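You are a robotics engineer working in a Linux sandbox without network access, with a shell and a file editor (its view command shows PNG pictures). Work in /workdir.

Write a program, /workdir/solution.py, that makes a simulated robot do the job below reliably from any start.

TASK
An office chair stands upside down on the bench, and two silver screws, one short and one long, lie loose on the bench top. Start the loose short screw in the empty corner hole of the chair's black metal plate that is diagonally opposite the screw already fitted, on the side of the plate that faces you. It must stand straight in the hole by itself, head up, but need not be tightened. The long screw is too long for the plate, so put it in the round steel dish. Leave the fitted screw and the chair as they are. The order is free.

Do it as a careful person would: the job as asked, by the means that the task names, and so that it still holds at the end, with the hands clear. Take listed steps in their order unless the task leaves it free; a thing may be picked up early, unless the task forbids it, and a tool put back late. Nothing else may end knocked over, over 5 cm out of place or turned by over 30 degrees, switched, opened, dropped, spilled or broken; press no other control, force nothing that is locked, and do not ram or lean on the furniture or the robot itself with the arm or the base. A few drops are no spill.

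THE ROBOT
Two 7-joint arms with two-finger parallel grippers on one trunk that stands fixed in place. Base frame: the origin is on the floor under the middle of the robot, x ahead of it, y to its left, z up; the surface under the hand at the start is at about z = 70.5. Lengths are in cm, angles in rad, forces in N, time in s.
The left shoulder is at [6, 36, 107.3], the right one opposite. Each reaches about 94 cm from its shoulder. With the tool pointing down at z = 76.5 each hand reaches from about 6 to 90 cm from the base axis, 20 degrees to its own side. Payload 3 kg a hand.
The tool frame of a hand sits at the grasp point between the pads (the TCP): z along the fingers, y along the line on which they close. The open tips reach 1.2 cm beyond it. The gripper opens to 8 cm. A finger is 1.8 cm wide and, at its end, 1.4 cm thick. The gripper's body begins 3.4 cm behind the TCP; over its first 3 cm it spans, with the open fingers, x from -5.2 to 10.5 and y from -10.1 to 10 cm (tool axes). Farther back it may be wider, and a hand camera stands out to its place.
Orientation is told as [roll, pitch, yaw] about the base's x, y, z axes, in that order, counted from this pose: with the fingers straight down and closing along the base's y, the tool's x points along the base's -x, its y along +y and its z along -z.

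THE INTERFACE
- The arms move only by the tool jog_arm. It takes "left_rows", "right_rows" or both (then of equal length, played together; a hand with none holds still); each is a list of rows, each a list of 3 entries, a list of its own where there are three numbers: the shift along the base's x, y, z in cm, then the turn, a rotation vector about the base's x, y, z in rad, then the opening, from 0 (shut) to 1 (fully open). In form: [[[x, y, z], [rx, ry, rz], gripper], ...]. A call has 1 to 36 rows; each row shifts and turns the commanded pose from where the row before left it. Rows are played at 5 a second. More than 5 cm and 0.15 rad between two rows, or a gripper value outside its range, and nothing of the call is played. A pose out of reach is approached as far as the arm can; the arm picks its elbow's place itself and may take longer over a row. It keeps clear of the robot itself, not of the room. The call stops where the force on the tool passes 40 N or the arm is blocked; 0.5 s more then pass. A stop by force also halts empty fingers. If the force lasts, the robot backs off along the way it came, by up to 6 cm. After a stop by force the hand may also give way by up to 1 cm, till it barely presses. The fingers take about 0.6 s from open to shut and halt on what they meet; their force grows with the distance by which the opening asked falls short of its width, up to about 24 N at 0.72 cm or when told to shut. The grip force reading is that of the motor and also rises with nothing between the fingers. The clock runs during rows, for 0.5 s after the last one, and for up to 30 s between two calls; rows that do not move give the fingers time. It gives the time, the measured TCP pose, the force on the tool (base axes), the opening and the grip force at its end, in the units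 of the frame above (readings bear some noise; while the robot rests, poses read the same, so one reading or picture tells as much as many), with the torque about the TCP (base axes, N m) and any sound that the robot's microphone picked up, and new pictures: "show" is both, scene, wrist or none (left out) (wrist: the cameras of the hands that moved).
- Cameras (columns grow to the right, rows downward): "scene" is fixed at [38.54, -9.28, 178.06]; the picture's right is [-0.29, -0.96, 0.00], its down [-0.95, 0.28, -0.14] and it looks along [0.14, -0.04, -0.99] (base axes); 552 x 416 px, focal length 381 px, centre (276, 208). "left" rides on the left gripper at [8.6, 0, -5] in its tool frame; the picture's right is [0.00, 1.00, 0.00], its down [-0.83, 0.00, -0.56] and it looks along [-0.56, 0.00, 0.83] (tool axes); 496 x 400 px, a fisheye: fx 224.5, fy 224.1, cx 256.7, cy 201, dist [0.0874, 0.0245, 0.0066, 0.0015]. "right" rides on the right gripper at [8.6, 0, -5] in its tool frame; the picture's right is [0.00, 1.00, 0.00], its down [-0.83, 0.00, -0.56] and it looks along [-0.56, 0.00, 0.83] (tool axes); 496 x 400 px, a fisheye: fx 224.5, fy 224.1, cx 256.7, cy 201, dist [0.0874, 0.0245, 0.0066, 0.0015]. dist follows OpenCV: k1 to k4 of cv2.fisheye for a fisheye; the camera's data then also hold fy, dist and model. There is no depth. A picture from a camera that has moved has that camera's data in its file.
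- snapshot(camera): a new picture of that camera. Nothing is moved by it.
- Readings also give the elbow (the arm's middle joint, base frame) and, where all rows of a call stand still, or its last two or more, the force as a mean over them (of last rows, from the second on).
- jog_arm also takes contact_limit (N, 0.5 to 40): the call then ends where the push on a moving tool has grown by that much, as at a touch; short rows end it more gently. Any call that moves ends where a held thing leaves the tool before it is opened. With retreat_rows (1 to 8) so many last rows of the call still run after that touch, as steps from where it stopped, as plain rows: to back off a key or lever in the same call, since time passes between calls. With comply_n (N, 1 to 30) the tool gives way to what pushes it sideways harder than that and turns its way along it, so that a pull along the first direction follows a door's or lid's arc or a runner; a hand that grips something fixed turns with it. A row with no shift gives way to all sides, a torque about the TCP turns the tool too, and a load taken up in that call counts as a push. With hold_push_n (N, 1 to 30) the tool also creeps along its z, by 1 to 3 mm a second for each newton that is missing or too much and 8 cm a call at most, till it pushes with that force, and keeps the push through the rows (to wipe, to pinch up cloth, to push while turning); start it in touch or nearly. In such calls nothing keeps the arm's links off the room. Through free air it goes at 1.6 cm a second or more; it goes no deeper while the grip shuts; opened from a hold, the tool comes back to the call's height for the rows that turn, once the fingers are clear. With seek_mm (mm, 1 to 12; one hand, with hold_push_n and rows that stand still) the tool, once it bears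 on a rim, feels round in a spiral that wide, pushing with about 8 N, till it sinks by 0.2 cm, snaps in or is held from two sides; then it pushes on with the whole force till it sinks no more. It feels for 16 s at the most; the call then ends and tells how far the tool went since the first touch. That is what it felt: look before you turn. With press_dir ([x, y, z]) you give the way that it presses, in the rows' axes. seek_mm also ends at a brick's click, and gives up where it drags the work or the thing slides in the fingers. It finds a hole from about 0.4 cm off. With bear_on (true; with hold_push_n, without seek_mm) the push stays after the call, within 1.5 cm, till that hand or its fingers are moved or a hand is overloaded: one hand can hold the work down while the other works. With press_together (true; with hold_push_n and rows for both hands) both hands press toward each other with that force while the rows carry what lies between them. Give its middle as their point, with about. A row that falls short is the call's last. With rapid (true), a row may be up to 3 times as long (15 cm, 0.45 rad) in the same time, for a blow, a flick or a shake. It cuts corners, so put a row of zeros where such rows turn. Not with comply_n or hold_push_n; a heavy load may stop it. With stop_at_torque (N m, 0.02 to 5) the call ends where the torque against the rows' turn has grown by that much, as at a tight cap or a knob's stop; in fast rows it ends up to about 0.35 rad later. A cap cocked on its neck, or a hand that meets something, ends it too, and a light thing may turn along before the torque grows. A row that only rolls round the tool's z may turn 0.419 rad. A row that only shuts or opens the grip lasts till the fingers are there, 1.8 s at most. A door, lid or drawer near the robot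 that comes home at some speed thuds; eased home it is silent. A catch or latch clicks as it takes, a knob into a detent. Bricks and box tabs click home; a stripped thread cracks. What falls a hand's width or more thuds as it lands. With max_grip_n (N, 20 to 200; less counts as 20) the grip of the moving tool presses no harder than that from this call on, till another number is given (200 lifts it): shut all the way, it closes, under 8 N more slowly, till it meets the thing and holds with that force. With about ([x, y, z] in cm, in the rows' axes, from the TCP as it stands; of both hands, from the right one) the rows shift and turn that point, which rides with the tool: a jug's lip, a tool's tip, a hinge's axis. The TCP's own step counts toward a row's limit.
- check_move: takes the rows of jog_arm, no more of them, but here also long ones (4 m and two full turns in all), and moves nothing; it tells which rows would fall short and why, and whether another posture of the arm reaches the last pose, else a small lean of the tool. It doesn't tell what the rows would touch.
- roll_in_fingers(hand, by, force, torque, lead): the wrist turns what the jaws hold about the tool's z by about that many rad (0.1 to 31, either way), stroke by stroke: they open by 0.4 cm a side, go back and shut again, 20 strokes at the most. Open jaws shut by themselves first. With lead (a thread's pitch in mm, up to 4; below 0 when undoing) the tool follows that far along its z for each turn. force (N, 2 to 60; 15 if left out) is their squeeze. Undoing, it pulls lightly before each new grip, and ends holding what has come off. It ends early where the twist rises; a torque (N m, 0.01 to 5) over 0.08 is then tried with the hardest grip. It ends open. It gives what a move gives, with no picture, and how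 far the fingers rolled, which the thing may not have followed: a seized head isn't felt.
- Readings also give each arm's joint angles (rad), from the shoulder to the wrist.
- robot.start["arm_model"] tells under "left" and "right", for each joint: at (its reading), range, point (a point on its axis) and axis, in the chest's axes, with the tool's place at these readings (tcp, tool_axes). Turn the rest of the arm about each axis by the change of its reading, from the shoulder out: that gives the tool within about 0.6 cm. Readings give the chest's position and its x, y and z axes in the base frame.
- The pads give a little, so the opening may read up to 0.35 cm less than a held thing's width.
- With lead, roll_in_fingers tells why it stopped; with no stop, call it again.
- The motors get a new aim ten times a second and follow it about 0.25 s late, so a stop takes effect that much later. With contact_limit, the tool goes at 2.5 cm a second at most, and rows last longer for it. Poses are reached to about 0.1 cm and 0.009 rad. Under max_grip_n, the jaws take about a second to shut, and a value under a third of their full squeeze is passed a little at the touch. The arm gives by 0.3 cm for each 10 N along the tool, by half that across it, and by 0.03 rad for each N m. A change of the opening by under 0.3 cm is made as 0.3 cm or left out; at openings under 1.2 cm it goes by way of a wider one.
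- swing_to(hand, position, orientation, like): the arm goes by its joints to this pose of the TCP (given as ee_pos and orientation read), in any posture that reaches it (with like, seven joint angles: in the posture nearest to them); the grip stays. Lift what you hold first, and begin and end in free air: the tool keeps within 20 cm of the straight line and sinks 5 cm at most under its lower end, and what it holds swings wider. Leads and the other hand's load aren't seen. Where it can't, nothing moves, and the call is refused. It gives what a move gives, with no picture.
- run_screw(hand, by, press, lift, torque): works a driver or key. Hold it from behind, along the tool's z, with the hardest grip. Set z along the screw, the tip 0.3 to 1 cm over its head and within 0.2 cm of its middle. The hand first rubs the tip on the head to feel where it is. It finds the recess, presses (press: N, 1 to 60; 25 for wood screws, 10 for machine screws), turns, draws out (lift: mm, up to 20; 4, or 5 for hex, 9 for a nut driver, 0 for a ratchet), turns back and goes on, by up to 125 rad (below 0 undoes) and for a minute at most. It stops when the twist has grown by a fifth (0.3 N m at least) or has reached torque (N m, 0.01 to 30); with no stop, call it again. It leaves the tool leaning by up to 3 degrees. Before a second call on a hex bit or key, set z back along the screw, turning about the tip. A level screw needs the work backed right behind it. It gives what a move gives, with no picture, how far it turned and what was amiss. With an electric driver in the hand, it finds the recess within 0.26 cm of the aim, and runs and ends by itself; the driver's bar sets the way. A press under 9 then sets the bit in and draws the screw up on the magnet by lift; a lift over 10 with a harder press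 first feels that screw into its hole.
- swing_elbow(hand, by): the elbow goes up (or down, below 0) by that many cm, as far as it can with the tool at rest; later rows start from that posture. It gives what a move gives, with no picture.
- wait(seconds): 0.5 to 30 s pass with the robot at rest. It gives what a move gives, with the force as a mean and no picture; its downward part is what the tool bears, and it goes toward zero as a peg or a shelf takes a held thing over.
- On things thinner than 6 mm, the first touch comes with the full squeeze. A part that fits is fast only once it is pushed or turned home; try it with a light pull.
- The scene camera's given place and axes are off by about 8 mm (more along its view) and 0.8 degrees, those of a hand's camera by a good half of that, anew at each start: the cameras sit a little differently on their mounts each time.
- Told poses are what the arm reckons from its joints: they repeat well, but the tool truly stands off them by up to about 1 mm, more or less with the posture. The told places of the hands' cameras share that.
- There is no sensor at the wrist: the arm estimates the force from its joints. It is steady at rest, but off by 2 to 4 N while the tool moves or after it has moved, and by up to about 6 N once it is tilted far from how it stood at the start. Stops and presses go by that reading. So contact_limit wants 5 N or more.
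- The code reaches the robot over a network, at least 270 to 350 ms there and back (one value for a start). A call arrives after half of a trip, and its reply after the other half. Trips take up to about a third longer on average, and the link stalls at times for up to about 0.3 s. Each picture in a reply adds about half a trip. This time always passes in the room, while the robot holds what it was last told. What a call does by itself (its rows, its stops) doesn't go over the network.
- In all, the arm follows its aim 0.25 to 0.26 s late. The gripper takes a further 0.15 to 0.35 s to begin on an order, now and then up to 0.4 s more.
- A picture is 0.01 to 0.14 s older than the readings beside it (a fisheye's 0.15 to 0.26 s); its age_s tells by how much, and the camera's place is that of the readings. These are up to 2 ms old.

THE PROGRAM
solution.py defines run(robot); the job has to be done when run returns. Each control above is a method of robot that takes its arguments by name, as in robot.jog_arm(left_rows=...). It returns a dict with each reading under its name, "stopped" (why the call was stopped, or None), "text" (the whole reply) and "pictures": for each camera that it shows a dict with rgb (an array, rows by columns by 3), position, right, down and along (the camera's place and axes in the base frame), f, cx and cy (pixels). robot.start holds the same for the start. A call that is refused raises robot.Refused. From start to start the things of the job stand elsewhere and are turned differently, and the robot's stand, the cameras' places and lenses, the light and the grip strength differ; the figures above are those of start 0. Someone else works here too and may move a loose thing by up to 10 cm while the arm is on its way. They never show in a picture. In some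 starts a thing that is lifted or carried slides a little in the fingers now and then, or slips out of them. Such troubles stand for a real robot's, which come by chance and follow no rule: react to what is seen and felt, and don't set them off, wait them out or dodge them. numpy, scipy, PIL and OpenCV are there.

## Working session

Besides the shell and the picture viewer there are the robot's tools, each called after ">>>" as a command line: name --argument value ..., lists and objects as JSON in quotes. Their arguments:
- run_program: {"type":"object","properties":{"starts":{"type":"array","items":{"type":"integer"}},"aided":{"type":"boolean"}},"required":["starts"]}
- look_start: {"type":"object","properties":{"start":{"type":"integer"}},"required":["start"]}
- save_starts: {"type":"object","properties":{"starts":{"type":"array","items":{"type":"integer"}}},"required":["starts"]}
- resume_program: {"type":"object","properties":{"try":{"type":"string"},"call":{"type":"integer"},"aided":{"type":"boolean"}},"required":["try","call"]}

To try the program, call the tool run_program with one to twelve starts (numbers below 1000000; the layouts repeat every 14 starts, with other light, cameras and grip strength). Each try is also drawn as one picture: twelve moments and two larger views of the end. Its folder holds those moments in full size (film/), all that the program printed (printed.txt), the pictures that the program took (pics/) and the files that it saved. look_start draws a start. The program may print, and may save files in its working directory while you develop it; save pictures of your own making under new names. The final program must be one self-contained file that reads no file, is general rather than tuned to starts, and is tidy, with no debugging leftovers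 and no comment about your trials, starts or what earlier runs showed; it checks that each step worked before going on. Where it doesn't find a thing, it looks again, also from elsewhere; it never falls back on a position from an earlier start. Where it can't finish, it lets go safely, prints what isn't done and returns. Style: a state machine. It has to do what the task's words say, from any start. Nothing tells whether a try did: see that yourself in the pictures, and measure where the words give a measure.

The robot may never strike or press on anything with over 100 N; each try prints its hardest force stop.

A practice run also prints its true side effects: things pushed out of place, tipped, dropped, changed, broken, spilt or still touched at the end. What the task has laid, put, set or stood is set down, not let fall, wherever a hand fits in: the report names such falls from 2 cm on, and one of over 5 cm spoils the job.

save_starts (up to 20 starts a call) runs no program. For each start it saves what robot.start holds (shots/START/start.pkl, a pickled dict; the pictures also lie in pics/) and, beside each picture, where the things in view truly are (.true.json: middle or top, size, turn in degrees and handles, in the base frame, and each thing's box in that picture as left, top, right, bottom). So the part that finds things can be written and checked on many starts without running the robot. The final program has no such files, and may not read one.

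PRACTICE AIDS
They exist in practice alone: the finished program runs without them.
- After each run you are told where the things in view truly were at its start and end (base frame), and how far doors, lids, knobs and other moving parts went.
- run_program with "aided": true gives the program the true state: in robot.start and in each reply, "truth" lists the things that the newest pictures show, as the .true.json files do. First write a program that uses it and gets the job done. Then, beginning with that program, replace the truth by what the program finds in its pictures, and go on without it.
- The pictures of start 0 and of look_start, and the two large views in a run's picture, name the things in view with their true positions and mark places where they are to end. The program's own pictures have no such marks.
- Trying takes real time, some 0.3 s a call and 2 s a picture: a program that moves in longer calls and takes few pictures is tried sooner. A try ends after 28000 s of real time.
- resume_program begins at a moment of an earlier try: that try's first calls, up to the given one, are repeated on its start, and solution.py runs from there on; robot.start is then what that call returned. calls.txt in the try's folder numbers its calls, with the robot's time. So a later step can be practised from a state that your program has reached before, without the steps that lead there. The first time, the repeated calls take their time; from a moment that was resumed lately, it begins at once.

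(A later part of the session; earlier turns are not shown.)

```bash
cd /workdir && wc -l dev/main.py dev/tail.py && sed -n 1,420p dev/main.py
```

```text
 1002 dev/main.py
   57 dev/tail.py
 1059 total
"""Starts the short screw in the chair's plate and puts the long screw in the steel dish.

The right arm does the work and looks with its own camera; the left arm stays out of the way.
Lengths are in cm, angles in degrees, forces in N.
"""
import copy
import itertools
from collections import Counter, namedtuple

import cv2
import numpy as np
from scipy.ndimage import find_objects, gaussian_filter1d
from scipy.optimize import least_squares
from scipy.spatial.transform import Rotation

# Heights in the base frame.
BENCH = 70.5
SEAT = BENCH + 8.0              # the seat's underside, with the nut that shows through the hole
PLATE = SEAT + 0.3
MOUTH = SEAT - 0.5              # where the nut's thread begins
STAR = BENCH + 39.5             # the chair's legs spread out above this
TRAVEL = SEAT + 2.0

# The chair in its own frame: origin at the near right hole, x along the plate away from the robot.
PATCHES = np.array([[-9.2, 5.63], [-7.57, 18.68]])      # bare wood round two nuts of the seat
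DIAGONAL = np.array([15.5, 20.35])                      # the corner opposite that hole
HUB = np.array([9.7, 9.6])

# The loose things.
SHORT, LONG = 2.25, 3.05        # from the head's rim to the tip
HEAD_RADIUS = 0.65
DISH_RADIUS, DISH_HEIGHT = 6.9, 2.6

# The arm and the hand (tool frame).
SHOULDER = np.array([6.0, -36.0, 107.3])
FOLDED, ARM_LENGTH, WRIST_BACK, WRIST_OFFSET = 24.0, 71.5, 20.7, 8.8
FINGER_MARK = np.array([0.87, 1.19, 0.99])              # end of the white strip on a shut finger
HEAD_GRIP = np.array([-0.33, 0.0, 0.92])                # where the short screw's head is pinched
PICK_PITCH, HANG_PITCH = -45.0, 36.0                    # the pinched screw lies / hangs upright

# Headings of the hand at the hole, in the chair's frame; the knob and the housing bound them.
ENTRY, STROKE, SHORT_STROKE = 16.0, (66.0, -38.0), (52.0, -16.0)

UP = np.array([0.0, 0.0, 1.0])
FINGERS_DOWN = np.diag([-1.0, 1.0, -1.0])

Screw = namedtuple('Screw', 'head yaw length level')


class Trouble(Exception):
    """A step did not work."""


# ------------------------------------------------------------------------------------ geometry

def heading(yaw):
    return np.array([np.cos(np.radians(yaw)), np.sin(np.radians(yaw)), 0.0])


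def bearing(vector):
    return float(np.degrees(np.arctan2(vector[1], vector[0])))


def nearest_turn(angle, to):
    return to + (angle - to + 180) % 360 - 180


def at_height(point, z):
    return np.array([point[0], point[1], z], float)


def apart(a, b):
    return float(np.hypot(a[0] - b[0], a[1] - b[1]))


class Pose:
    """A pose that puts the tool's point `by` at `point`. Pitch above 0 lowers the camera side."""

    def __init__(self, point, yaw, pitch=0.0, roll=0.0, by=(0, 0, 0)):
        self.angles = np.array([yaw, pitch, roll], float)
        self.yaw, self.pitch, self.roll = self.angles
        turn = Rotation.from_euler('ZXY', [yaw, roll, -pitch], degrees=True)
        self.axes = turn.as_matrix() @ FINGERS_DOWN
        self.tcp = np.asarray(point, float) - self.axes @ np.asarray(by, float)

    def place(self, points):
        return self.tcp + np.asarray(points, float) @ self.axes.T

    def shifted(self, shift):
        return Pose(self.tcp + shift, *self.angles)

    def at_height(self, z):
        return Pose(at_height(self.tcp, z), *self.angles)

    def stretch(self):
        """The distance from the shoulder to the end of the forearm."""
        span = SHOULDER - self.place([0, 0, -WRIST_BACK])
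        along = span @ self.axes[:, 2]
        return np.hypot(along, np.linalg.norm(span - along * self.axes[:, 2]) - WRIST_OFFSET)

    def reachable(self):
        twist = self.yaw - bearing(self.tcp - SHOULDER)
        wrist = self.place([0, 0, -WRIST_BACK])
        return -95 < twist < 165 and wrist[0] > 22 and FOLDED < self.stretch() < ARM_LENGTH - 1


def hand_outline(opening):
    """Points on the fingers, and on the gripper's body, the camera and the wrist."""
    fingers = [(x, side * (opening / 2 + out), z) for side in (-1, 1) for x in (-0.9, 0.9)
               for out, z in ((0, 1.2), (1.4, 1.2), (2.7, -2.3))]
    body = [(x, y, z) for y in np.linspace(-10.2, 10.2, 11)
            for x, z in ((3.4, -3.4), (0, -3.4), (-3.4, -3.4), (-5.2, -6.4), (-4.5, -10))]
    camera = [(10.5, y, z) for y in (-2.5, 2.5) for z in (-5, -9)]
    wrist = [(x, y, z) for x, y in ((5, 0), (-5, 0), (0, 5), (0, -5)) for z in (-14, -20, -28)]
    return np.array(fingers), np.array(body + camera + wrist)


class Chair:
    def __init__(self, hole, yaw):
        self.hole, self.yaw = at_height(hole, SEAT), yaw
        self.axes = np.array([heading(yaw), heading(yaw + 90)])

    def world(self, local, z):
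        return at_height(self.hole + np.asarray(local, float) @ self.axes, z)

    def local(self, points):
        return (np.asarray(points) - self.hole) @ self.axes.T

    def covers(self, points, margin=0.0):
        x, y = np.moveaxis(self.local(points), -1, 0)
        return (x > -14.6 + 0.113 * y - margin) & (y > -10.5 - margin) & (y < 42 + margin)

    def hits(self, points):
        """Whether any point is in the seat, the mechanism, the column or among the legs."""
        local, z = self.local(points), points[:, 2]
        x, y = local.T
        from_hub = np.linalg.norm(local - HUB, axis=1)
        seat = self.covers(points, 1.0) & (z < SEAT)
        flange = (x > -1) & (y > 2) & (y < 19) & (z < SEAT + 4)
        knob = (x > 5.5) & (y > -2) & (y < 19) & (z < SEAT + 11)
        return bool(np.any(seat | flange | knob | (from_hub < 5) | ((from_hub < 36) & (z > STAR))))


# -------------------------------------------------------------------------------------- vision

class View:
    """A fisheye picture of the hand's camera. `mount` is its place and axes in the tool frame."""

    def __init__(self, picture, mount, pose=None):
        self.rgb = np.asarray(picture['rgb'], np.float32)
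        self.grey = self.rgb.mean(axis=2)
        self.focal = np.array([picture['f'], picture['fy']])
        self.centre = np.array([picture['cx'], picture['cy']])
        self.dist = np.array(picture['dist'])
        self.mount = mount
        self.position, self.axes = mount
        if pose is not None:
            self.position, self.axes = pose.place(self.position), pose.axes @ self.axes

    def in_hand(self, mount=None):
        view = copy.copy(self)
        view.position, view.axes = mount or self.mount
        return view

    def project(self, points):
        seen = (np.asarray(points, float) - self.position) @ self.axes
        radius = np.maximum(np.linalg.norm(seen[..., :2], axis=-1, keepdims=True), 1e-9)
        angle = np.arctan2(radius, seen[..., 2:])
        bent = angle * np.polyval(np.r_[self.dist[::-1], 1], angle ** 2)
        return seen[..., :2] / radius * bent * self.focal + self.centre

    def sample(self, image, points):
        pixels = self.project(points).astype(np.float32)
        return cv2.remap(image, pixels[..., 0], pixels[..., 1], cv2.INTER_CUBIC)

    def patch(self, origin, along, across, xs, ys):
        """The grey picture drawn on a plane, with columns `along` and rows `across`."""
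        return self.sample(self.grey, grid(origin, along, across, xs, ys))

    def plan(self, z, step, half=42):
        """The picture drawn on a level plane: colours, where the hand hides nothing, and places."""
        xs = np.arange(-half, half, step)
        points = grid(at_height(self.position, z), [1, 0, 0], [0, 1, 0], xs, xs)
        pixels = self.project(points)
        last = [self.grey.shape[1] - 3, self.in_hand().project([0, 4, 2.1])[1]]
        seen = np.all((pixels > 2) & (pixels < last), axis=-1)
        seen &= np.linalg.norm(pixels - self.centre, axis=-1) < 1.13 * self.focal[0]
        return np.maximum(self.sample(self.rgb, points), 0), seen, points


def grid(origin, along, across, xs, ys):
    return (np.asarray(origin, float) + xs[None, :, None] * np.asarray(along, float)
            + ys[:, None, None] * np.asarray(across, float))


def blur(image, sigma):
    return cv2.GaussianBlur(np.float32(image), (0, 0), sigma)


def bright_detail(image, size):
    """What is brighter than its surroundings and narrower than `size` pixels."""
    ground = cv2.morphologyEx(blur(image, size / 24), cv2.MORPH_OPEN, np.ones((size, size)))
    return image - cv2.blur(ground, (size, size))


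def blobs(mask, points, gap):
    """The places of each connected part of a mask, with gaps up to `gap` pixels bridged."""
    closed = cv2.morphologyEx(np.uint8(mask), cv2.MORPH_CLOSE, np.ones((gap, gap)))
    labels = cv2.connectedComponents(closed)[1]
    return [points[box][labels[box] == k] for k, box in enumerate(find_objects(labels), 1)]


def long_axis(blob):
    """A blob's direction, and its points measured along and across that direction."""
    spread = blob - blob.mean(axis=0)
    yaw = bearing(np.linalg.svd(spread, full_matrices=False)[2][0])
    return yaw, spread @ heading(yaw), spread @ heading(yaw + 90)


def peak(values):
    """The index of the maximum, to a fraction."""
    i = int(np.clip(np.argmax(values), 1, len(values) - 2))
    before, top, after = values[i - 1:i + 2]
    bend = before - 2 * top + after
    return i + (float(np.clip(0.5 * (before - after) / bend, -1, 1)) if bend < 0 else 0)


def best_match(image, template):
    """Row and column of the template's middle where it fits best, and how well."""
    scores = cv2.matchTemplate(np.float32(image), np.float32(template), cv2.TM_CCOEFF_NORMED)
    row, column = np.unravel_index(np.argmax(scores), scores.shape)
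    middle = (np.array(template.shape) - 1) / 2
    return peak(scores[:, column]) + middle[0], peak(scores[row]) + middle[1], scores.max()


def finger_mark(view, expected):
    """The pixel at the end of a finger's white strip, and how well the strip shows."""
    step = 0.02
    xs, ys = np.arange(-1.9, 1.9, step), np.arange(-2.4, 3.0, step)
    image = view.patch(expected, [0, 1, 0], [0, 0, -1], xs, ys)
    strip = np.zeros((81, 65))
    strip[25:, 20:45] = 1
    row, column, score = best_match(image, strip)
    row, column = int(row) - 40, int(column) - 32
    sides = gaussian_filter1d(image[row + 35:row + 75, column:column + 65].mean(0), 2.5, order=1)
    end = gaussian_filter1d(image[row:row + 50, column + 27:column + 38].mean(1), 2.5, order=1)
    shift = [0, xs[column] + step * (peak(sides) + peak(-sides)) / 2, -ys[row] - step * peak(end)]
    return view.project(expected + shift), score


def fit_mount(shots):
    """The camera's true seat on the hand, from views of the fingers at several openings."""
    marks, pixels = [], []
    for (view, opening), side in itertools.product(shots, (-1, 1)):
        mark = (FINGER_MARK + [0, opening / 2, 0]) * [1, side, 1]
        pixel, score = finger_mark(view.in_hand(), mark)
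        if score > 0.85:
            marks.append(mark)
            pixels.append(pixel)
    if len(marks) < 2 * len(shots) - 1:
        return None
    view = shots[0][0]

    def mount(change):
        return view.mount[0] + change[:3], Rotation.from_rotvec(change[3:]).apply(view.mount[1].T).T

    def misfit(change):
        errors = view.in_hand(mount(change)).project(marks) - pixels
        return np.r_[errors.ravel() / 0.2, change[:3] / 0.5, change[3:] / 0.006]

    fit = least_squares(misfit, np.zeros(6))
    return mount(fit.x) if np.abs(fit.fun[:-6]).max() < 2.5 else None


def spot_chair(view):
    """The chair's pose from the two patches of bare wood near the seat's front edge."""
    step = 0.15
    rgb, seen, points = view.plan(SEAT, step)
    rgb = blur(rgb, 1)
    grey = rgb.mean(axis=2)
    warmth = (rgb[..., 0] - rgb[..., 2]) / (3 * grey + 30)
    wood = seen & (warmth - np.median(warmth[seen]) > 0.05) & (bright_detail(grey, 41) > 0.3 * grey)
    found = [b.mean(axis=0) for b in blobs(wood, points, 7)
             if 3.5 < len(b) * step ** 2 < 11 and np.ptp(long_axis(b)[1]) < 4.6]
    chairs = []
    for right, left in itertools.permutations(found, 2):
        yaw = nearest_turn(bearing(left - right) - bearing(PATCHES[1] - PATCHES[0]), 0)
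        if abs(apart(left, right) - apart(*PATCHES)) < 0.6 and abs(yaw) < 60:
            chairs.append(Chair(Chair(right, yaw).world(-PATCHES[0], SEAT), yaw))
    return min(chairs, key=lambda chair: apart(chair.hole, view.position), default=None)


def spot_fitted_screw(view, chair):
    """Whether a silver head shows at the corner diagonally opposite the hole."""
    xs = np.arange(-3, 3, 0.1)
    image = blur(view.patch(chair.world(DIAGONAL, PLATE + 0.3), *chair.axes, xs, xs), 2)
    return image[15:45, 15:45].max() > 1.5 * np.median(image) + 8


def spot_hole(view, chair):
    """The middle of the nut, which shows as two bright crescents in the plate's slot."""
    step = 0.03
    xs = np.arange(-2.2, 2.2, step)
    image = np.log(np.maximum(view.patch(chair.hole, *chair.axes, xs, xs), 0) + 20)
    x, y = np.meshgrid(*[np.arange(-25, 26) * step] * 2)
    nut = blur((np.hypot(x, y) > 0.36) & (np.hypot(x, np.maximum(abs(y) - 0.18, 0)) < 0.43), 1.5)
    row, column, score = best_match(image - blur(image, 8), nut - blur(nut, 8))
    return chair.world(xs[0] + step * np.array([column, row]), SEAT) if score > 0.48 else None


def spot_dish(view):
    """The middle of a disc of the dish's size that is brighter than the bench all round."""
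    step = 0.3
    rgb, seen, points = view.plan(BENCH + DISH_HEIGHT - 0.4, step)
    light = np.log(rgb.mean(axis=2) + 10)
    x, y = np.meshgrid(*[np.arange(-32, 33) * step] * 2)
    outward, sectors = np.hypot(x, y) - DISH_RADIUS, np.degrees(np.arctan2(y, x)) % 360 // 30

    def mean_over(area):
        share, total = (cv2.filter2D(np.float32(image), -1, np.float32(area / area.sum()),
                                     borderType=cv2.BORDER_CONSTANT) for image in (seen, light * seen))
        return np.where(share > 0.5, total / np.maximum(share, 0.5), np.nan)

    steps = np.array([mean_over((sectors == k) & (outward > -2.9) & (outward < -0.1))
                      - mean_over((sectors == k) & (outward > 0.3) & (outward < 2.1)) for k in range(12)])
    count = np.isfinite(steps).sum(axis=0)
    scores = np.exp(np.nansum(np.log(np.clip(steps, 0.02, 2)), axis=0) / np.maximum(count, 1))
    scores[(count < 8) | (np.linalg.norm(points - view.position, axis=-1) > 48)] = 0
    best = np.unravel_index(np.argmax(scores), scores.shape)
    return at_height(points[best], BENCH) if scores[best] > 0.42 else None


def spot_screws(view, level):
    """Places and lengths of small bright things on a level, away from anything brightly coloured."""
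    step = 0.12
    rgb, seen, points = view.plan(level + 0.5, step, half=36)
    rgb = blur(rgb, 1.2)
    grey = rgb.mean(axis=2)
    detail = bright_detail(grey, 21)
    seen = cv2.erode(np.uint8(seen), np.ones((11, 11))) > 0
    coloured = seen & (np.ptp(rgb, axis=2) > 25 + 0.7 * grey)
    found = []
    for blob in blobs(seen & (detail > 6 + 0.17 * (grey - detail)), points, 7):
        if len(blob) * step ** 2 < 0.3:
            continue
        middle, (_, along, across) = blob.mean(axis=0), long_axis(blob)
        if 1.2 < np.ptp(along) < 5 and np.ptp(across) < 2.6:
            away = np.linalg.norm(points - middle, axis=-1) - np.ptp(along) / 2
            around = seen & (away > 0.5) & (away < 2.5)
            calm = detail[away < 0].max() > 8 + 3 * np.percentile(detail[around], 90)
            if calm and not coloured[around].any():
                found.append((middle, np.ptp(along)))
    return found


def trace_screw(view, head, along, across, length):
    """Corrects a guess of a screw: its head, its sideways angle and its length, or None."""
    step = 0.02
    xs, ys = np.arange(-1.5, 4.5, step), np.arange(-70, 71) * step
    core, wings, band = abs(ys) < 0.2, (abs(ys) > 0.25) & (abs(ys) < 0.55), abs(ys) < 0.5
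    image = view.patch(head, along, across, xs, ys)
    image -= np.median(image[abs(ys) > 0.8], axis=0)
    shank = (xs > 0.35) & (xs < length - 0.1)
    shine = np.median(image[core][:, shank].mean(axis=0))
    if shine < 10:
        return None
    body = np.clip(image / shine, 0.15, 0.6) - 0.15
    weights = body[band][:, shank].sum(axis=0) + 1e-6
    middles = ys[band] @ body[band][:, shank] / weights
    slope, offset = np.polyfit(xs[shank], middles, 1, w=np.sqrt(weights))
    width = gaussian_filter1d(image[wings].mean(axis=0), 4)
    rim = xs[0] + step * peak(np.where(abs(xs) < 0.5, width, width.min()))
    fading = -gaussian_filter1d(body[core].mean(axis=0), 4, order=1)
    tip = xs[0] + step * peak(np.where(abs(xs - length) < 0.5, fading, 0))
    return head + along * rim + across * (offset + slope * rim), np.degrees(np.arctan(slope)), tip - rim


def measure_screw(view, near, level):
    """The screw that lies at about that place in a close view from above, or None."""
    step = 0.04
    xs = np.arange(-4, 4, step)
    points = grid(at_height(near, level + 0.5), [1, 0, 0], [0, 1, 0], xs, xs)
    detail = blur(bright_detail(view.sample(view.grey, points), 45), 2.5)
    mask = detail > max(10, 0.2 * detail[62:138, 62:138].max())
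    blob = min((b for b in blobs(mask, points, 9) if len(b) * step ** 2 > 0.5),
               key=lambda b: apart(b.mean(axis=0), near), default=None)
    if blob is None:
        return None
    yaw, along, across = long_axis(blob)
    if not (2 < np.ptp(along) < 4.2 and 0.7 < np.ptp(across) < 2):
        return None
    if np.ptp(across[along > along.max() - 0.8]) > np.ptp(across[along < along.min() + 0.8]):
        yaw, along = yaw + 180, -along
    head = at_height(blob.mean(axis=0) + heading(yaw) * (along.min() + 0.3), level + HEAD_RADIUS)
    length = np.ptp(along) - 0.35
    for _ in range(3):
        found = trace_screw(view, head, heading(yaw) - UP * 0.35 / length, heading(yaw + 90), length)
        if found is None or not 1.5 < found[2] < 3.8:
            return None
        head, yaw, length = at_height(found[0], head[2]), yaw + found[1], found[2]
    kind = min((SHORT, LONG), key=lambda known: abs(known - length))
    if abs(kind - length) > 0.3:
        return None
    return Screw(head + heading(yaw) * (length - kind) / 3, yaw, kind, level)


# ------------------------------------------------------------------------------------- the arm

class Arm:
    """The right arm, moved by poses."""

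    def __init__(self, robot):
        self.robot = robot
        self.opening = 8.0
        self.holding = False
        self.pose = None
        self.read(robot.start)
        picture = robot.start['pictures']['right']
        axes = np.column_stack([picture['right'], picture['down'], picture['along']])
        self.mount = (self.pose.axes.T @ (picture['position'] - self.pose.tcp),
```

```bash
cd /workdir && sed -n 420,760p dev/main.py
```

```text
        self.mount = (self.pose.axes.T @ (picture['position'] - self.pose.tcp),
                      Rotation.from_matrix(self.pose.axes.T @ axes).as_matrix())

    def read(self, reply):
        yaw, roll, pitch = Rotation.from_euler('xyz', reply['right_orientation']).as_euler('ZXY', degrees=True)
        yaw = nearest_turn(yaw, self.pose.yaw if self.pose else 0)
        self.pose = Pose(reply['right_ee_pos'], yaw, -pitch, roll)
        self.width = reply['right_width']
        self.force = np.array(reply['right_wrist_force'])
        self.reply = reply
        if self.holding and self.width < 0.2:
            self.holding = False
            raise Trouble('the screw slipped out of the fingers')

    def row(self, shift=(0, 0, 0), turn=(0, 0, 0)):
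        return [[float(v) for v in shift], [float(v) for v in turn], self.opening / 8]

    def play(self, rows, **options):
        """Plays rows and tells whether they all ran."""
        for first in range(0, len(rows), 18):
            self.read(self.robot.jog_arm(right_rows=rows[first:first + 18], **options))
            if self.reply['stopped']:
                return False
        return True

    def rows_to(self, goal, step=4.0, pivot=(0, 0, 0)):
        """Rows that take the tool's point `pivot` straight to its place in the goal."""
        start, end = self.pose.place(pivot), goal.place(pivot)
        turn = goal.angles - self.pose.angles
        count = int(max(np.linalg.norm(end - start) / step, np.linalg.norm(turn) / 7.5)) + 1
        poses = [Pose(start + t * (end - start), *(self.pose.angles + t * turn), by=pivot)
                 for t in np.linspace(0, 1, count + 1)]
        return [self.row(b.tcp - a.tcp, Rotation.from_matrix(b.axes @ a.axes.T).as_rotvec())
                for a, b in zip(poses, poses[1:])]

    def step(self, goal, step=4.0, pivot=(0, 0, 0), rest=1, **options):
        return self.play(self.rows_to(goal, step, pivot) + [self.row()] * rest, **options)

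    def is_at(self, goal, within):
        return (np.linalg.norm(goal.tcp - self.pose.tcp) < within
                and np.abs(goal.angles - self.pose.angles).max() < 1 + 3 * within)

    def move(self, goal, within=0.5, **options):
        """Goes straight to a pose through free air."""
        for _ in range(5):
            if self.is_at(goal, within):
                return
            if not self.step(goal, **options):
                raise Trouble('a move was stopped: %s' % self.reply['stopped'])
        if not self.is_at(goal, within + 0.2):
            raise Trouble('the arm did not reach its pose')

    def touch_down(self, z, step=0.1):
        """Lowers the tool toward that height and tells whether something stopped it."""
        for limit in (5, 7):
            if self.step(self.pose.at_height(z), step, rest=2, contact_limit=limit):
                return False
            if self.pose.tcp[2] < z + 1.6:
                break
        return True

    def open(self, opening):
        self.opening, self.holding = opening, False
        self.play([self.row()] * 4)

    def grip(self, least, most):
        """Shuts the fingers on a thing whose width lies between those bounds."""
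        self.opening = 0.0
        self.play([self.row()] * 6)
        if not least < self.width < most:
            self.open(2.6)
            raise Trouble('the fingers did not take the screw')
        self.holding = True

    def look(self):
        self.play([self.row()] * 2, show='wrist')
        return View(self.reply['pictures']['right'], self.mount, self.pose)


class Axis:
    """The hole's place and the head's forward slip in the fingers, fitted to all that was sensed."""

    def __init__(self, hole):
        self.rows, self.values = [], []
        self.add([1, 0, 0], hole[0], 0.08)
        self.add([0, 1, 0], hole[1], 0.08)
        self.add([0, 0, 1], 0, 0.12)

    def add(self, row, value, spread):
        self.rows.append(np.array(row) / spread)
        self.values.append(value / spread)
        x, y, self.slip = np.linalg.lstsq(np.array(self.rows), self.values, rcond=None)[0]
        self.hole = np.array([x, y, MOUTH])

    def tip_went_in(self, tip, yaw):
        side = heading(yaw + 90)
        self.add(side, tip @ side, 0.06)

    def head_was_upright(self, head, yaw):
        self.add(heading(yaw) - UP, head @ heading(yaw), 0.035)


# ------------------------------------------------------------------------------------- the job

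class Job:
    """A state machine: each state does one step, checks it and returns the next state."""

    SURVEY = [Pose([44, 3, 90], 185, -48), Pose([42, -18, 90], 150, -34), Pose([31, -14, 88], 170, -10),
              Pose([33, 14, 88], 170, -10), Pose([42, 22, 88], 185, -40), Pose([56, -28, 87], 150, -40)]

    def __init__(self, robot):
        self.robot = robot
        self.arm = Arm(robot)
        self.tries = Counter()
        self.calibrated = False
        self.chair = self.dish = self.screw = self.axis = None
        self.hole_found = self.long_done = self.short_done = False
        self.at_hole = self.in_hole = self.caught = False
        self.litter = []            # small things on the bench, other than the screw being worked on
        self.carry = None           # how the held screw lay when it was taken
        self.head = HEAD_GRIP       # the short screw's head in the tool frame
        self.skew = 0.0             # and its sideways angle there

    def run(self):
        state = self.clear_the_view
        while state:
            try:
                state = state()
            except (Trouble, self.robot.Refused) as trouble:
                print('%s: %s' % (state.__name__, trouble))
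                state = self.recover if self.may_try('recover', 30) else self.report

    def may_try(self, what, times):
        self.tries[what] += 1
        return self.tries[what] <= times

    # --- moving about

    def is_clear(self, pose, opening):
        fingers, body = (pose.place(points) for points in hand_outline(opening))
        if self.chair and self.chair.hits(np.vstack([fingers, body - 0.7 * UP])):
            return False
        low = fingers[fingers[:, 2] < BENCH + 1.6]
        if any(apart(point, thing) < 2.2 for point in low for thing in self.litter):
            return False
        if self.dish is None:
            return True
        points = np.vstack([fingers, body])
        from_wall = np.linalg.norm((points - self.dish)[:, :2], axis=1) - DISH_RADIUS + 0.5
        return not np.any((abs(from_wall) < 1.6) & (points[:, 2] < BENCH + DISH_HEIGHT + 0.6))

    def safe_height(self, point):
        return SEAT + 4.5 if self.chair and self.chair.covers(point, 1.0) else TRAVEL

    def is_usable(self, pose, opening):
        hover = pose.at_height(max(pose.tcp[2], self.safe_height(pose.tcp)))
        return all(p.reachable() and self.is_clear(p, opening) for p in (pose, hover))

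    def travel(self, goal):
        """Goes to a pose by way of a height that clears everything on the bench."""
        arm = self.arm
        if apart(arm.pose.tcp, goal.tcp) > 5 or abs(arm.pose.angles - goal.angles).max() > 20:
            z = max(self.safe_height(arm.pose.tcp), self.safe_height(goal.tcp),
                    min(arm.pose.tcp[2], goal.tcp[2]))
            arm.move(arm.pose.at_height(z))
            arm.move(goal.at_height(z))
        arm.move(goal)

    def look_at(self, point, distances):
        """A view of a point from above, with the point just ahead of the fingers."""
        outward = bearing(point - SHOULDER)
        yaws = sorted(outward + np.arange(0, 151, 25), key=lambda yaw: abs(yaw - outward - 125))
        for distance, pitch, yaw in itertools.product(distances, (-42, -30), yaws):
            aim = self.arm.mount[0] + distance * np.array([-0.62, 0, 0.785])
            pose = Pose(point, yaw, pitch, by=aim)
            if self.is_usable(pose, self.arm.opening):
                self.travel(pose)
                return self.arm.look()
        return None

    def survey(self, poses):
        for pose in poses:
            self.travel(pose)
            yield self.arm.look()

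    def chair_pose(self, x, y, above, yaw, pitch):
        return Pose(self.chair.world([x, y], SEAT + above), self.chair.yaw + yaw, pitch)

    def leave_chair(self):
        """Backs away from the plate the way the hand came, staying under the chair's legs."""
        arm = self.arm
        arm.move(arm.pose.at_height(max(arm.pose.tcp[2], SEAT + 5)), step=1)
        if arm.pose.pitch > 0:
            arm.move(self.chair_pose(-2, -0.5, 5.5, ENTRY, HANG_PITCH))
            arm.move(self.chair_pose(-25, -7, 5, ENTRY + 10, 12))
        else:
            arm.move(self.chair_pose(-25, -2, 5, 168, -45))
        self.at_hole = False

    # --- finding things

    def find_dish(self):
        hints = itertools.chain([self.dish], map(spot_dish, self.survey(self.SURVEY)))
        for hint in hints:
            for _ in range(3):
                view = None if hint is None else self.look_at(at_height(hint, BENCH + 1), (26, 22))
                seen = view and spot_dish(view)
                if seen is not None and apart(seen, hint) < 5:
                    self.dish = seen
                    return
                hint = seen
        raise Trouble('the dish was not found')

    def screw_places(self, view, level, length):
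        """Places in a view that may hold a screw, the likeliest first."""
        places = []
        for place, size in spot_screws(view, level):
            sight = place + (view.position - place) * (SEAT - place[2]) / (view.position[2] - place[2])
            if level == BENCH:
                free = not (self.chair.covers(place) or self.chair.covers(sight))
            else:
                free = self.chair.covers(place, -2.5) and not self.chair.hits(place[None])
            if free and (self.dish is None or apart(place, self.dish) > DISH_RADIUS + 0.5):
                places.append((abs(size - length - 0.5) + apart(place, view.position) / 30, place))
        return [place for _, place in sorted(places, key=lambda entry: entry[0])[:5]]

    def find_screw(self, length):
        over_seat = [self.chair_pose(-16, 0, 6, 168, -48), self.chair_pose(-15, 14, 6, 173, -48)]
        examined = []
        for level, poses in ((BENCH, self.SURVEY), (SEAT, over_seat)):
            for view in self.survey(poses):
                dish = spot_dish(view) if level == BENCH else None
                self.dish = self.dish if dish is None else dish
                places = self.screw_places(view, level, length)
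                for place in places:
                    if all(apart(place, other) > 1.5 for other in examined):
                        close = self.look_at(place, (18, 14))
                        screw = close and measure_screw(close, place, level)
                        if screw and screw.length == length:
                            self.litter = [p for p in places + examined if apart(p, place) > 1.5]
                            return screw
                        examined.append(place)
        raise Trouble('the %s screw was not found' % ('short' if length == SHORT else 'long'))

    # --- taking and laying down

    def lower_onto(self, pose):
        """Brings the open fingers down round a screw."""
        arm = self.arm
        self.travel(pose.shifted(1.5 * UP))
        arm.move(pose.shifted(1.5 * UP), within=0.1)
        arm.touch_down(pose.tcp[2] + 0.1, step=0.4)
        if not arm.is_at(pose, 0.45):
            raise Trouble('the fingers met something above the screw')
        for _ in range(3):
            if not arm.is_at(pose, 0.04):
                arm.step(pose, contact_limit=7)

    def take_by_shank(self, screw):
        opening = 2.8
        outward = bearing(screw.head - SHOULDER)
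        middle = screw.head + 1.3 * heading(screw.yaw)
        for askew, pitch, roll, flip in itertools.product(
                (0, 25, -25, 45, -45), (0, -15, -30, -40), (0, 12, -12), (0, 180)):
            yaw = nearest_turn(screw.yaw + flip + askew, outward + 60)
            corner = [-0.9 * abs(np.sign(pitch)), 0, 1.2]
            height = screw.level + 0.1 + opening * abs(np.radians(roll))
            pose = Pose(at_height(middle, height), yaw, pitch, roll, by=corner)
            if self.is_usable(pose, opening):
                break
        else:
            raise Trouble('the hand cannot get at the screw')
        self.arm.open(opening)
        self.lower_onto(pose)
        self.arm.grip(0.25, 1.5)
        self.carry = (flip, pitch, roll, pose.tcp[2] - screw.level)
        self.arm.move(self.arm.pose.shifted(3 * UP), step=1)

    def lay_down(self, places, floor):
        """Sets the held screw down, pointing away from the robot if the hand can do that."""
        flip, pitch, roll, height = self.carry
        for tilt, turn, place in itertools.product((0, -15, -30), (0, 25, -25, 60, -60, -100, 180), places):
            outward = bearing(place - SHOULDER)
            yaw = nearest_turn(outward - 65 + flip + turn, outward + 60)
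            pose = Pose(at_height(place, floor + height - tilt / 60), yaw, min(pitch, tilt), roll)
            if self.is_usable(pose, 2.4):
                break
        else:
            raise Trouble('there is no room to lay the screw down')
        self.travel(pose.shifted(2.5 * UP))
        self.arm.touch_down(pose.tcp[2] - 0.5, step=0.2)
        if self.arm.pose.tcp[2] > pose.tcp[2] + 0.7:
            self.litter.append(place)
            raise Trouble('something is in the way of laying the screw down')
        self.arm.open(2.4)
        self.arm.move(self.arm.pose.shifted(4 * UP), step=1)

    def lay_on_bench(self):
        def room(place):
            gaps = [apart(place, thing) + 12 for thing in self.litter]
            return min(gaps + [22, 22 if self.dish is None else apart(place, self.dish)])

        places = [self.chair.world([x, y], BENCH) for x in (-31, -26) for y in (6, 13, -2, -10, -18)]
        self.lay_down(sorted(places, key=room, reverse=True)[:4], BENCH)

    def pinch_pose(self, screw):
        """The pose that takes a lying screw by its head, or None where the hand cannot."""
        outward = bearing(screw.head - SHOULDER)
        pose = Pose(screw.head, nearest_turn(screw.yaw + 180, outward + 110), PICK_PITCH, by=HEAD_GRIP)
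        return pose if 50 < pose.yaw - outward < 160 and self.is_usable(pose, 3.2) else None

    # --- working the screw in the hole

    def hanging(self, head, yaw):
        """The pose with the screw hanging from `head`, rolled no more than the arm's reach needs."""
        forward = Pose([0, 0, 0], 0, HANG_PITCH).axes[0]
        inward = 1 if yaw < bearing(head - SHOULDER) else -1
        for extra in np.arange(0, 11, 0.25):
            pose = Pose(head, yaw, HANG_PITCH, inward * extra - self.skew, by=self.head + self.axis.slip * forward)
            if pose.stretch() < ARM_LENGTH:
                break
        return pose

    def head_height(self):
        return self.arm.pose.place(self.head)[2]

    def swing_head(self, yaw, z=None):
        """Turns the hand about the hole's axis; with no height given it presses the screw down."""
        arm = self.arm
        press = {} if z else {'hold_push_n': 3, 'press_dir': [0, 0, -1]}
        count = int(abs(yaw - arm.pose.yaw) / 10.5) + 1
        for stage in np.linspace(arm.pose.yaw, yaw, count + 1):
            goal = self.hanging(at_height(self.axis.hole, z or self.head_height()), stage)
            error = goal.place(self.head) - arm.pose.place(self.head)
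            if not arm.step(goal.shifted(-0.35 * error), pivot=self.head, **press):
                raise Trouble('the turn was stopped: %s' % arm.reply['stopped'])

    def peck(self, head, yaw):
        """Lowers the screw with its head over that place and gives the height at which it stops."""
        self.arm.move(self.hanging(at_height(head, PLATE + SHORT + 0.4), yaw), within=0.04, step=1)
        self.arm.touch_down(self.hanging(at_height(head, MOUTH + SHORT - 0.4), yaw).tcp[2])
```

```bash
cd /workdir && sed -n 760,1002p dev/main.py; cat dev/tail.py; cat dev/data.py dev/mont.py
```

```text
        self.arm.touch_down(self.hanging(at_height(head, MOUTH + SHORT - 0.4), yaw).tcp[2])
        height = self.head_height()
        return height

    def feel_stop(self, yaw, way, z):
        """Leans the screw along the hand's heading till the hole's wall stops it; gives the head's place."""
        arm, along, resting = self.arm, way * heading(yaw), None
        for lean in np.arange(0.2, 1.1, 0.09):
            goal = self.hanging(at_height(self.axis.hole, z), yaw).shifted(lean * along)
            error = goal.place(self.head) - arm.pose.place(self.head)
            excess = 0 if resting is None else max(error @ along - 0.09, 0)
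            arm.step(goal.shifted(-excess * along), rest=3)
            push = -arm.force @ along
            if resting is not None and push > resting + 2.8:
                return arm.pose.place(self.head)
            resting = push if resting is None else 0.7 * resting + 0.3 * push
        return None

    def feel_upright(self, yaw, z):
        """The screw is upright midway between its two leaning stops."""
        self.swing_head(yaw, z)
        stops = [self.feel_stop(yaw, way, z) for way in (1, -1)]
        if all(stop is not None for stop in stops) and 0.7 < apart(*stops) < 1.7:
            self.axis.head_was_upright(np.mean(stops, axis=0), yaw)
        self.arm.move(self.hanging(at_height(self.axis.hole, z), yaw), within=0.06)

    def thread_holds(self):
        """Pulls lightly: a screw whose thread has caught does not come up."""
        arm = self.arm
        start, holds = arm.pose, False
        for _ in range(8):
            arm.play([arm.row(0.2 * UP)] + [arm.row()] * 3)
            if arm.pose.tcp[2] - start.tcp[2] > 0.25:
                break
            if arm.force[2] < -6:
                holds = True
                break
        arm.step(arm.pose.at_height(start.tcp[2]))
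        return holds

    # --- the states

    def clear_the_view(self):
        arm = self.arm
        rows = arm.rows_to(Pose([40, -20, 92], 60))
        shift = (np.array([26, 50, 99]) - self.robot.start['left_ee_pos']) / len(rows)
        left = [[list(shift * min(1, 4.5 / np.linalg.norm(shift))), [0, 0, 0], 1]] * len(rows)
        arm.read(self.robot.jog_arm(left_rows=left, right_rows=rows))
        return self.choose

    def choose(self):
        if not self.calibrated:
            return self.calibrate if self.may_try('calibrate', 3) else self.withdraw
        if not self.hole_found and self.may_try('chair', 4):
            return self.find_chair
        if self.chair and not self.long_done and self.may_try('long', 7):
            return self.take_long
        if self.hole_found and not self.short_done and self.may_try('short', 10):
            return self.inspect_hole if self.in_hole else self.find_short
        return self.withdraw

    def calibrate(self):
        for x, y in ((42, 0), (42, -22), (42, 20), (38, 10)):
            self.travel(Pose([x, y, TRAVEL], 150, -45))
            shots = []
            for opening in (1.6, 4.8, 8.0):
                self.arm.open(opening)
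                shots.append((self.arm.look(), self.arm.width))
            mount = fit_mount(shots)
            if mount:
                self.arm.mount, self.calibrated = mount, True
                return self.choose
        raise Trouble('the fingers do not show clearly')

    def find_chair(self):
        self.arm.open(8.0)
        first = self.tries['chair'] - 1
        for chair in map(spot_chair, self.survey(self.SURVEY[first:] + self.SURVEY[:first])):
            if chair:
                self.chair = chair
                return self.find_hole
        raise Trouble('the chair was not found')

    def find_hole(self):
        fitted = False
        for x, y, above in ((-13.5, 5, 5.5), (-12, 10, 6), (-8, 1, 7)):
            self.travel(self.chair_pose(x, y, above, 173, -48))
            view = self.arm.look()
            chair = spot_chair(view)
            if chair and apart(chair.hole, self.chair.hole) < 3:
                self.chair = chair
                fitted = spot_fitted_screw(view, chair)
            if fitted:
                break
        if not fitted:
            raise Trouble('no fitted screw shows diagonally opposite the hole')
        self.at_hole, holes = True, []
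        for x, y, yaw in ((-2.8, 0.5, 168), (-2.2, 0.2, 178), (-3.5, 0, 160), (-2.5, -0.8, 172)):
            self.arm.move(self.chair_pose(x, y, 3, yaw, -45))
            hole = spot_hole(self.arm.look(), self.chair)
            agree = [other for other in holes if hole is not None and apart(hole, other) < 0.15]
            if agree:
                self.chair, self.hole_found = Chair((hole + agree[0]) / 2, self.chair.yaw), True
                self.leave_chair()
                return self.choose
            holes += [] if hole is None else [hole]
        raise Trouble('the hole was not found')

    def take_long(self):
        self.take_by_shank(self.find_screw(LONG))
        return self.put_long

    def put_long(self):
        self.find_dish()
        self.lay_down([self.dish], BENCH + 0.2)
        return self.inspect_dish

    def inspect_dish(self):
        self.find_dish()
        self.long_done = True
        return self.choose

    def find_short(self):
        self.screw = self.find_screw(SHORT)
        return self.pinch_short if self.pinch_pose(self.screw) else self.relay_short

    def relay_short(self):
        self.take_by_shank(self.screw)
        self.lay_on_bench()
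        return self.choose

    def pinch_short(self):
        arm, screw = self.arm, self.screw
        arm.open(3.2)
        for back, above in ((1.8, 2.6), (1.4, 1.8)):
            self.travel(self.pinch_pose(screw).shifted(above * UP - back * heading(screw.yaw)))
            screw = measure_screw(arm.look(), screw.head + heading(screw.yaw), screw.level)
            if not (screw and screw.length == SHORT and self.pinch_pose(screw)):
                raise Trouble('the short screw is no longer where it was seen')
        pose = self.pinch_pose(screw)
        self.lower_onto(pose)
        arm.grip(0.9, 1.5)
        self.head = (screw.head - arm.pose.tcp) @ arm.pose.axes * [1, 0, 1]
        self.carry = (180, PICK_PITCH, 0, pose.tcp[2] - screw.level)
        arm.move(arm.pose.shifted(4 * UP), step=1)
        return self.inspect_pinch

    def inspect_pinch(self):
        view = self.arm.look().in_hand()
        along, across = -Pose([0, 0, 0], 0, HANG_PITCH).axes[2], np.array([0, 1.0, 0])
        head, skew = self.head, 0.0
        for _ in range(3):
            turn = np.radians(skew)
            found = trace_screw(view, head, along + turn * across, across - turn * along, SHORT)
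            if found is None:
                raise Trouble('the screw does not show between the fingers')
            head, skew, length = found[0], skew + found[1], found[2]
        head = (head + along * (length - SHORT) / 3) * [1, 0, 1]
        if np.linalg.norm(head - HEAD_GRIP) > 0.25 or abs(skew) > 6 or abs(length - SHORT) > 0.25:
            raise Trouble('the screw sits badly between the fingers')
        self.head, self.skew = head, skew
        return self.insert

    def insert(self):
        arm, yaw = self.arm, self.chair.yaw + ENTRY
        self.axis = Axis(self.chair.hole)
        self.travel(self.chair_pose(-25, -7, 3, ENTRY + 10, 12))
        self.at_hole = True
        arm.move(self.chair_pose(-20, -6, 5, ENTRY + 10, 15))
        arm.move(self.hanging(self.chair.hole + 4.5 * UP, yaw))
        plate = self.peck(self.chair.world([1.0, -0.2], SEAT), yaw)
        if abs(plate - PLATE - SHORT) > 0.45:
            raise Trouble('the screw does not meet the plate at the expected height')
        offsets = [(0.08 * i + 0.04 * (j % 2), 0.07 * j) for i in range(-5, 6) for j in range(-3, 4)]
        for ahead, aside in sorted(offsets, key=lambda o: np.hypot(o[0], 1.8 * o[1]))[:45]:
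            arm.move(arm.pose.shifted((plate + 0.4 - self.head_height()) * UP), within=0.15, step=1)
            height = self.peck(self.chair.hole + ahead * heading(yaw) + aside * heading(yaw + 90), yaw)
            if height < plate - 0.55:
                self.in_hole = True
                self.head = self.head + (MOUTH + SHORT - height) * arm.pose.axes[2]
                self.axis.tip_went_in(arm.pose.place(self.head), yaw)
                return self.start_thread
        raise Trouble('the screw did not find the hole')

    def start_thread(self):
        yaw, z = self.chair.yaw, self.head_height()
        for turn in (ENTRY, SHORT_STROKE[1], SHORT_STROKE[0]):
            self.feel_upright(yaw + turn, z)
        self.swing_head(yaw + STROKE[0], z)
        self.swing_head(yaw + STROKE[0], z)
        self.swing_head(yaw + STROKE[1])
        if not self.thread_holds():
            raise Trouble('the thread did not catch')
        return self.screw_in

    def screw_in(self):
        arm, yaw, self.skew = self.arm, self.chair.yaw, 0.0
        for stroke in range(6):
            z = MOUTH + SHORT - 0.02 * stroke
            arm.open(1.9)
            self.swing_head(yaw + SHORT_STROKE[0], z)
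            arm.move(self.hanging(at_height(self.axis.hole, z), yaw + SHORT_STROKE[0]), within=0.05)
            arm.grip(0.9, 1.5)
            self.swing_head(yaw + SHORT_STROKE[1])
        self.caught = self.thread_holds()
        arm.open(2.2)
        self.leave_chair()
        return self.inspect_hole

    def inspect_hole(self):
        self.arm.open(8.0)
        self.travel(self.chair_pose(-25, -2, 4, 168, -45))
        self.at_hole = True
        for x, y, yaw in ((-2.8, 0.5, 168), (-2.2, 0.2, 178)):
            self.arm.move(self.chair_pose(x, y, 4.5, yaw, -45))
            self.arm.look()
        self.leave_chair()
        self.short_done, self.tries['short'] = self.caught, 99
        return self.choose

    def recover(self):
        arm = self.arm
        if self.in_hole and arm.holding:
            arm.open(2.2)
        if self.at_hole:
            self.leave_chair()
        if arm.holding:
            self.lay_on_bench()
        return self.choose

    def withdraw(self):
        self.travel(Pose([38, -20, 90], 90, -10))
        return self.report

    def report(self):
        if not self.long_done:
            print('Not done: the long screw is not in the dish.')
        if not self.short_done:
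            print('Not done: the short screw is not started in its hole.')


def run(robot):
    Job(robot).run()


import pickle, traceback
class Spy:
    def __init__(s, robot): s.r = robot; s.start = robot.start; s.Refused = robot.Refused; s.log = [('start', robot.start)]; s.tag = ''; s.peek = False; s.n = 0; s.last = robot.start
    def jog_arm(s, **k):
        if s.peek and 'truth' in s.start and 'show' not in k: k['show'] = 'wrist'
        r = s.r.jog_arm(**k); s.n += 1; s.last = r; s.log.append((s.tag, r)); return r
    def __getattr__(s, n): return getattr(s.r, n)
    def screw(s, name='short screw'):
        for x in s.last.get('truth') or []:
            if x['name'] == name and not (abs(x['centre'][2] - 77.9) < .15 and x['tilt'] < 1): return x['centre'], x['yaw'], x['tilt']
OUT = []
def say(*a): OUT.append(' '.join(np.array2string(x, precision=2, suppress_small=True) if isinstance(x, np.ndarray) else '%.2f' % x if isinstance(x, float) else str(x) for x in a))
def hook(name, after=None, before=None):
    f = getattr(Job, name)
    def g(self, *a, **k):
        old = self.robot.tag; self.robot.tag = name
        if before: before(self, a, k)
        try: r = f(self, *a, **k)
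        except Trouble as t: say('!!', name, t, self.arm.pose.tcp, self.arm.pose.angles, self.arm.reply['right_joint angles']); raise
        finally: self.robot.tag = old; self.robot.peek = False
        if after: after(self, r, a, k)
        return r
    g.__name__ = name; setattr(Job, name, g)
def peek(self):
    if 'truth' in self.robot.start:
        self.robot.last = self.robot.r.snapshot(camera='right'); return self.robot.screw()
for n in 'clear_the_view calibrate find_chair find_hole take_long put_long inspect_dish find_short relay_short pinch_short inspect_pinch insert start_thread screw_in regrip inspect_hole recover withdraw'.split():
    if hasattr(Job, n): hook(n, before=lambda s, a, k, n=n: say('##', n, 'call', s.robot.n, 't', s.arm.reply.get('time')))
hook('find_hole', lambda s, r, a, k: say('hole', s.chair.hole, s.chair.yaw, s.arm.mount[0]))
hook('find_screw', lambda s, r, a, k: say('screw', r.head, r.yaw, r.length, r.level))
hook('find_dish', lambda s, r, a, k: say('dish', s.dish))
hook('inspect_pinch', lambda s, r, a, k: say('pinch', s.head, s.skew, s.arm.width, s.robot.screw(), s.arm.pose.place(s.head)))
hook('peck', lambda s, r, a, k: say('peck', (a[0] - s.chair.hole)[:2], r - SHORT, s.arm.force, peek(s) if TRACE else ''))
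hook('feel_stop', lambda s, r, a, k: say('  stop', a[1], None if r is None else (r - s.chair.hole) @ heading(a[0]), s.arm.force, peek(s) if TRACE else ''))
hook('feel_upright', lambda s, r, a, k: say('upright', a[0], (s.axis.hole - s.chair.hole)[:2], float(s.axis.slip), peek(s)))
def swing_before(s, a, k): s.mark = len(s.robot.log); s.robot.peek = TRACE and len(a) == 1 and s.arm.pose.yaw - a[0] > 90
def swing_after(s, r, a, k):
    if len(a) == 1 and len(s.robot.log) - s.mark > 9:
        T = []
        for _, x in s.robot.log[s.mark:]: s.robot.last = x; t = s.robot.screw(); T.append(t and (int(t[1]), t[2]))
        say('stroke z', s.head_height(), T if TRACE else '')
hook('swing_head', swing_after, swing_before)
hook('thread_holds', lambda s, r, a, k: say('holds', r, s.arm.force, peek(s)))
TRACE = True
def run(robot):
    spy = Spy(robot); job = Job(spy)
    import io, contextlib
    said = io.StringIO()
    try:
        with contextlib.redirect_stdout(said): job.run()
        print(' | '.join(said.getvalue().splitlines()[-3:])[:300], '[%d lines]' % len(said.getvalue().splitlines()))
    except Exception: say(traceback.format_exc()); print(traceback.format_exc()[-600:])
    finally:
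        open('out.txt', 'w').write('\n'.join(OUT) + '\n')
        pickle.dump([(t, r) for t, r in spy.log], open('log.pkl', 'wb'))
import sys; sys.path.insert(0,'/workdir/dev')
from lib import *
from mont import mont
import glob
def load(run):
    L=pickle.load(open(f'/workdir/runs/{run}/log.pkl','rb')); d={}
    for tag,r in L:
        if r.get('pictures'): d.setdefault(tag,[]).append(r)
    return d
import sys, numpy as np, cv2
from PIL import Image
def mont(items, out, cols=2, scale=2, gamma=1.0, rot=False):
    ims=[]
    for it in items:
        f,box=(it,None) if not isinstance(it,tuple) else it
        a=np.array(Image.open(f).convert('RGB')) if isinstance(f,str) else f
        if box: 
            a=np.array(Image.fromarray(a).crop(tuple(int(v) for v in box)))
        a=cv2.resize(a,None,fx=scale,fy=scale,interpolation=cv2.INTER_CUBIC)
        if rot: a=a[::-1,::-1]
        ims.append(((a/255.)**gamma*255).astype('uint8'))
    H=max(a.shape[0] for a in ims);W=max(a.shape[1] for a in ims)
    rows=(len(ims)+cols-1)//cols
    M=np.zeros((rows*H,cols*W,3),'uint8')
    for i,a in enumerate(ims): M[i//cols*H:i//cols*H+a.shape[0],i%cols*W:i%cols*W+a.shape[1]]=a
    Image.fromarray(M).save(out)
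```

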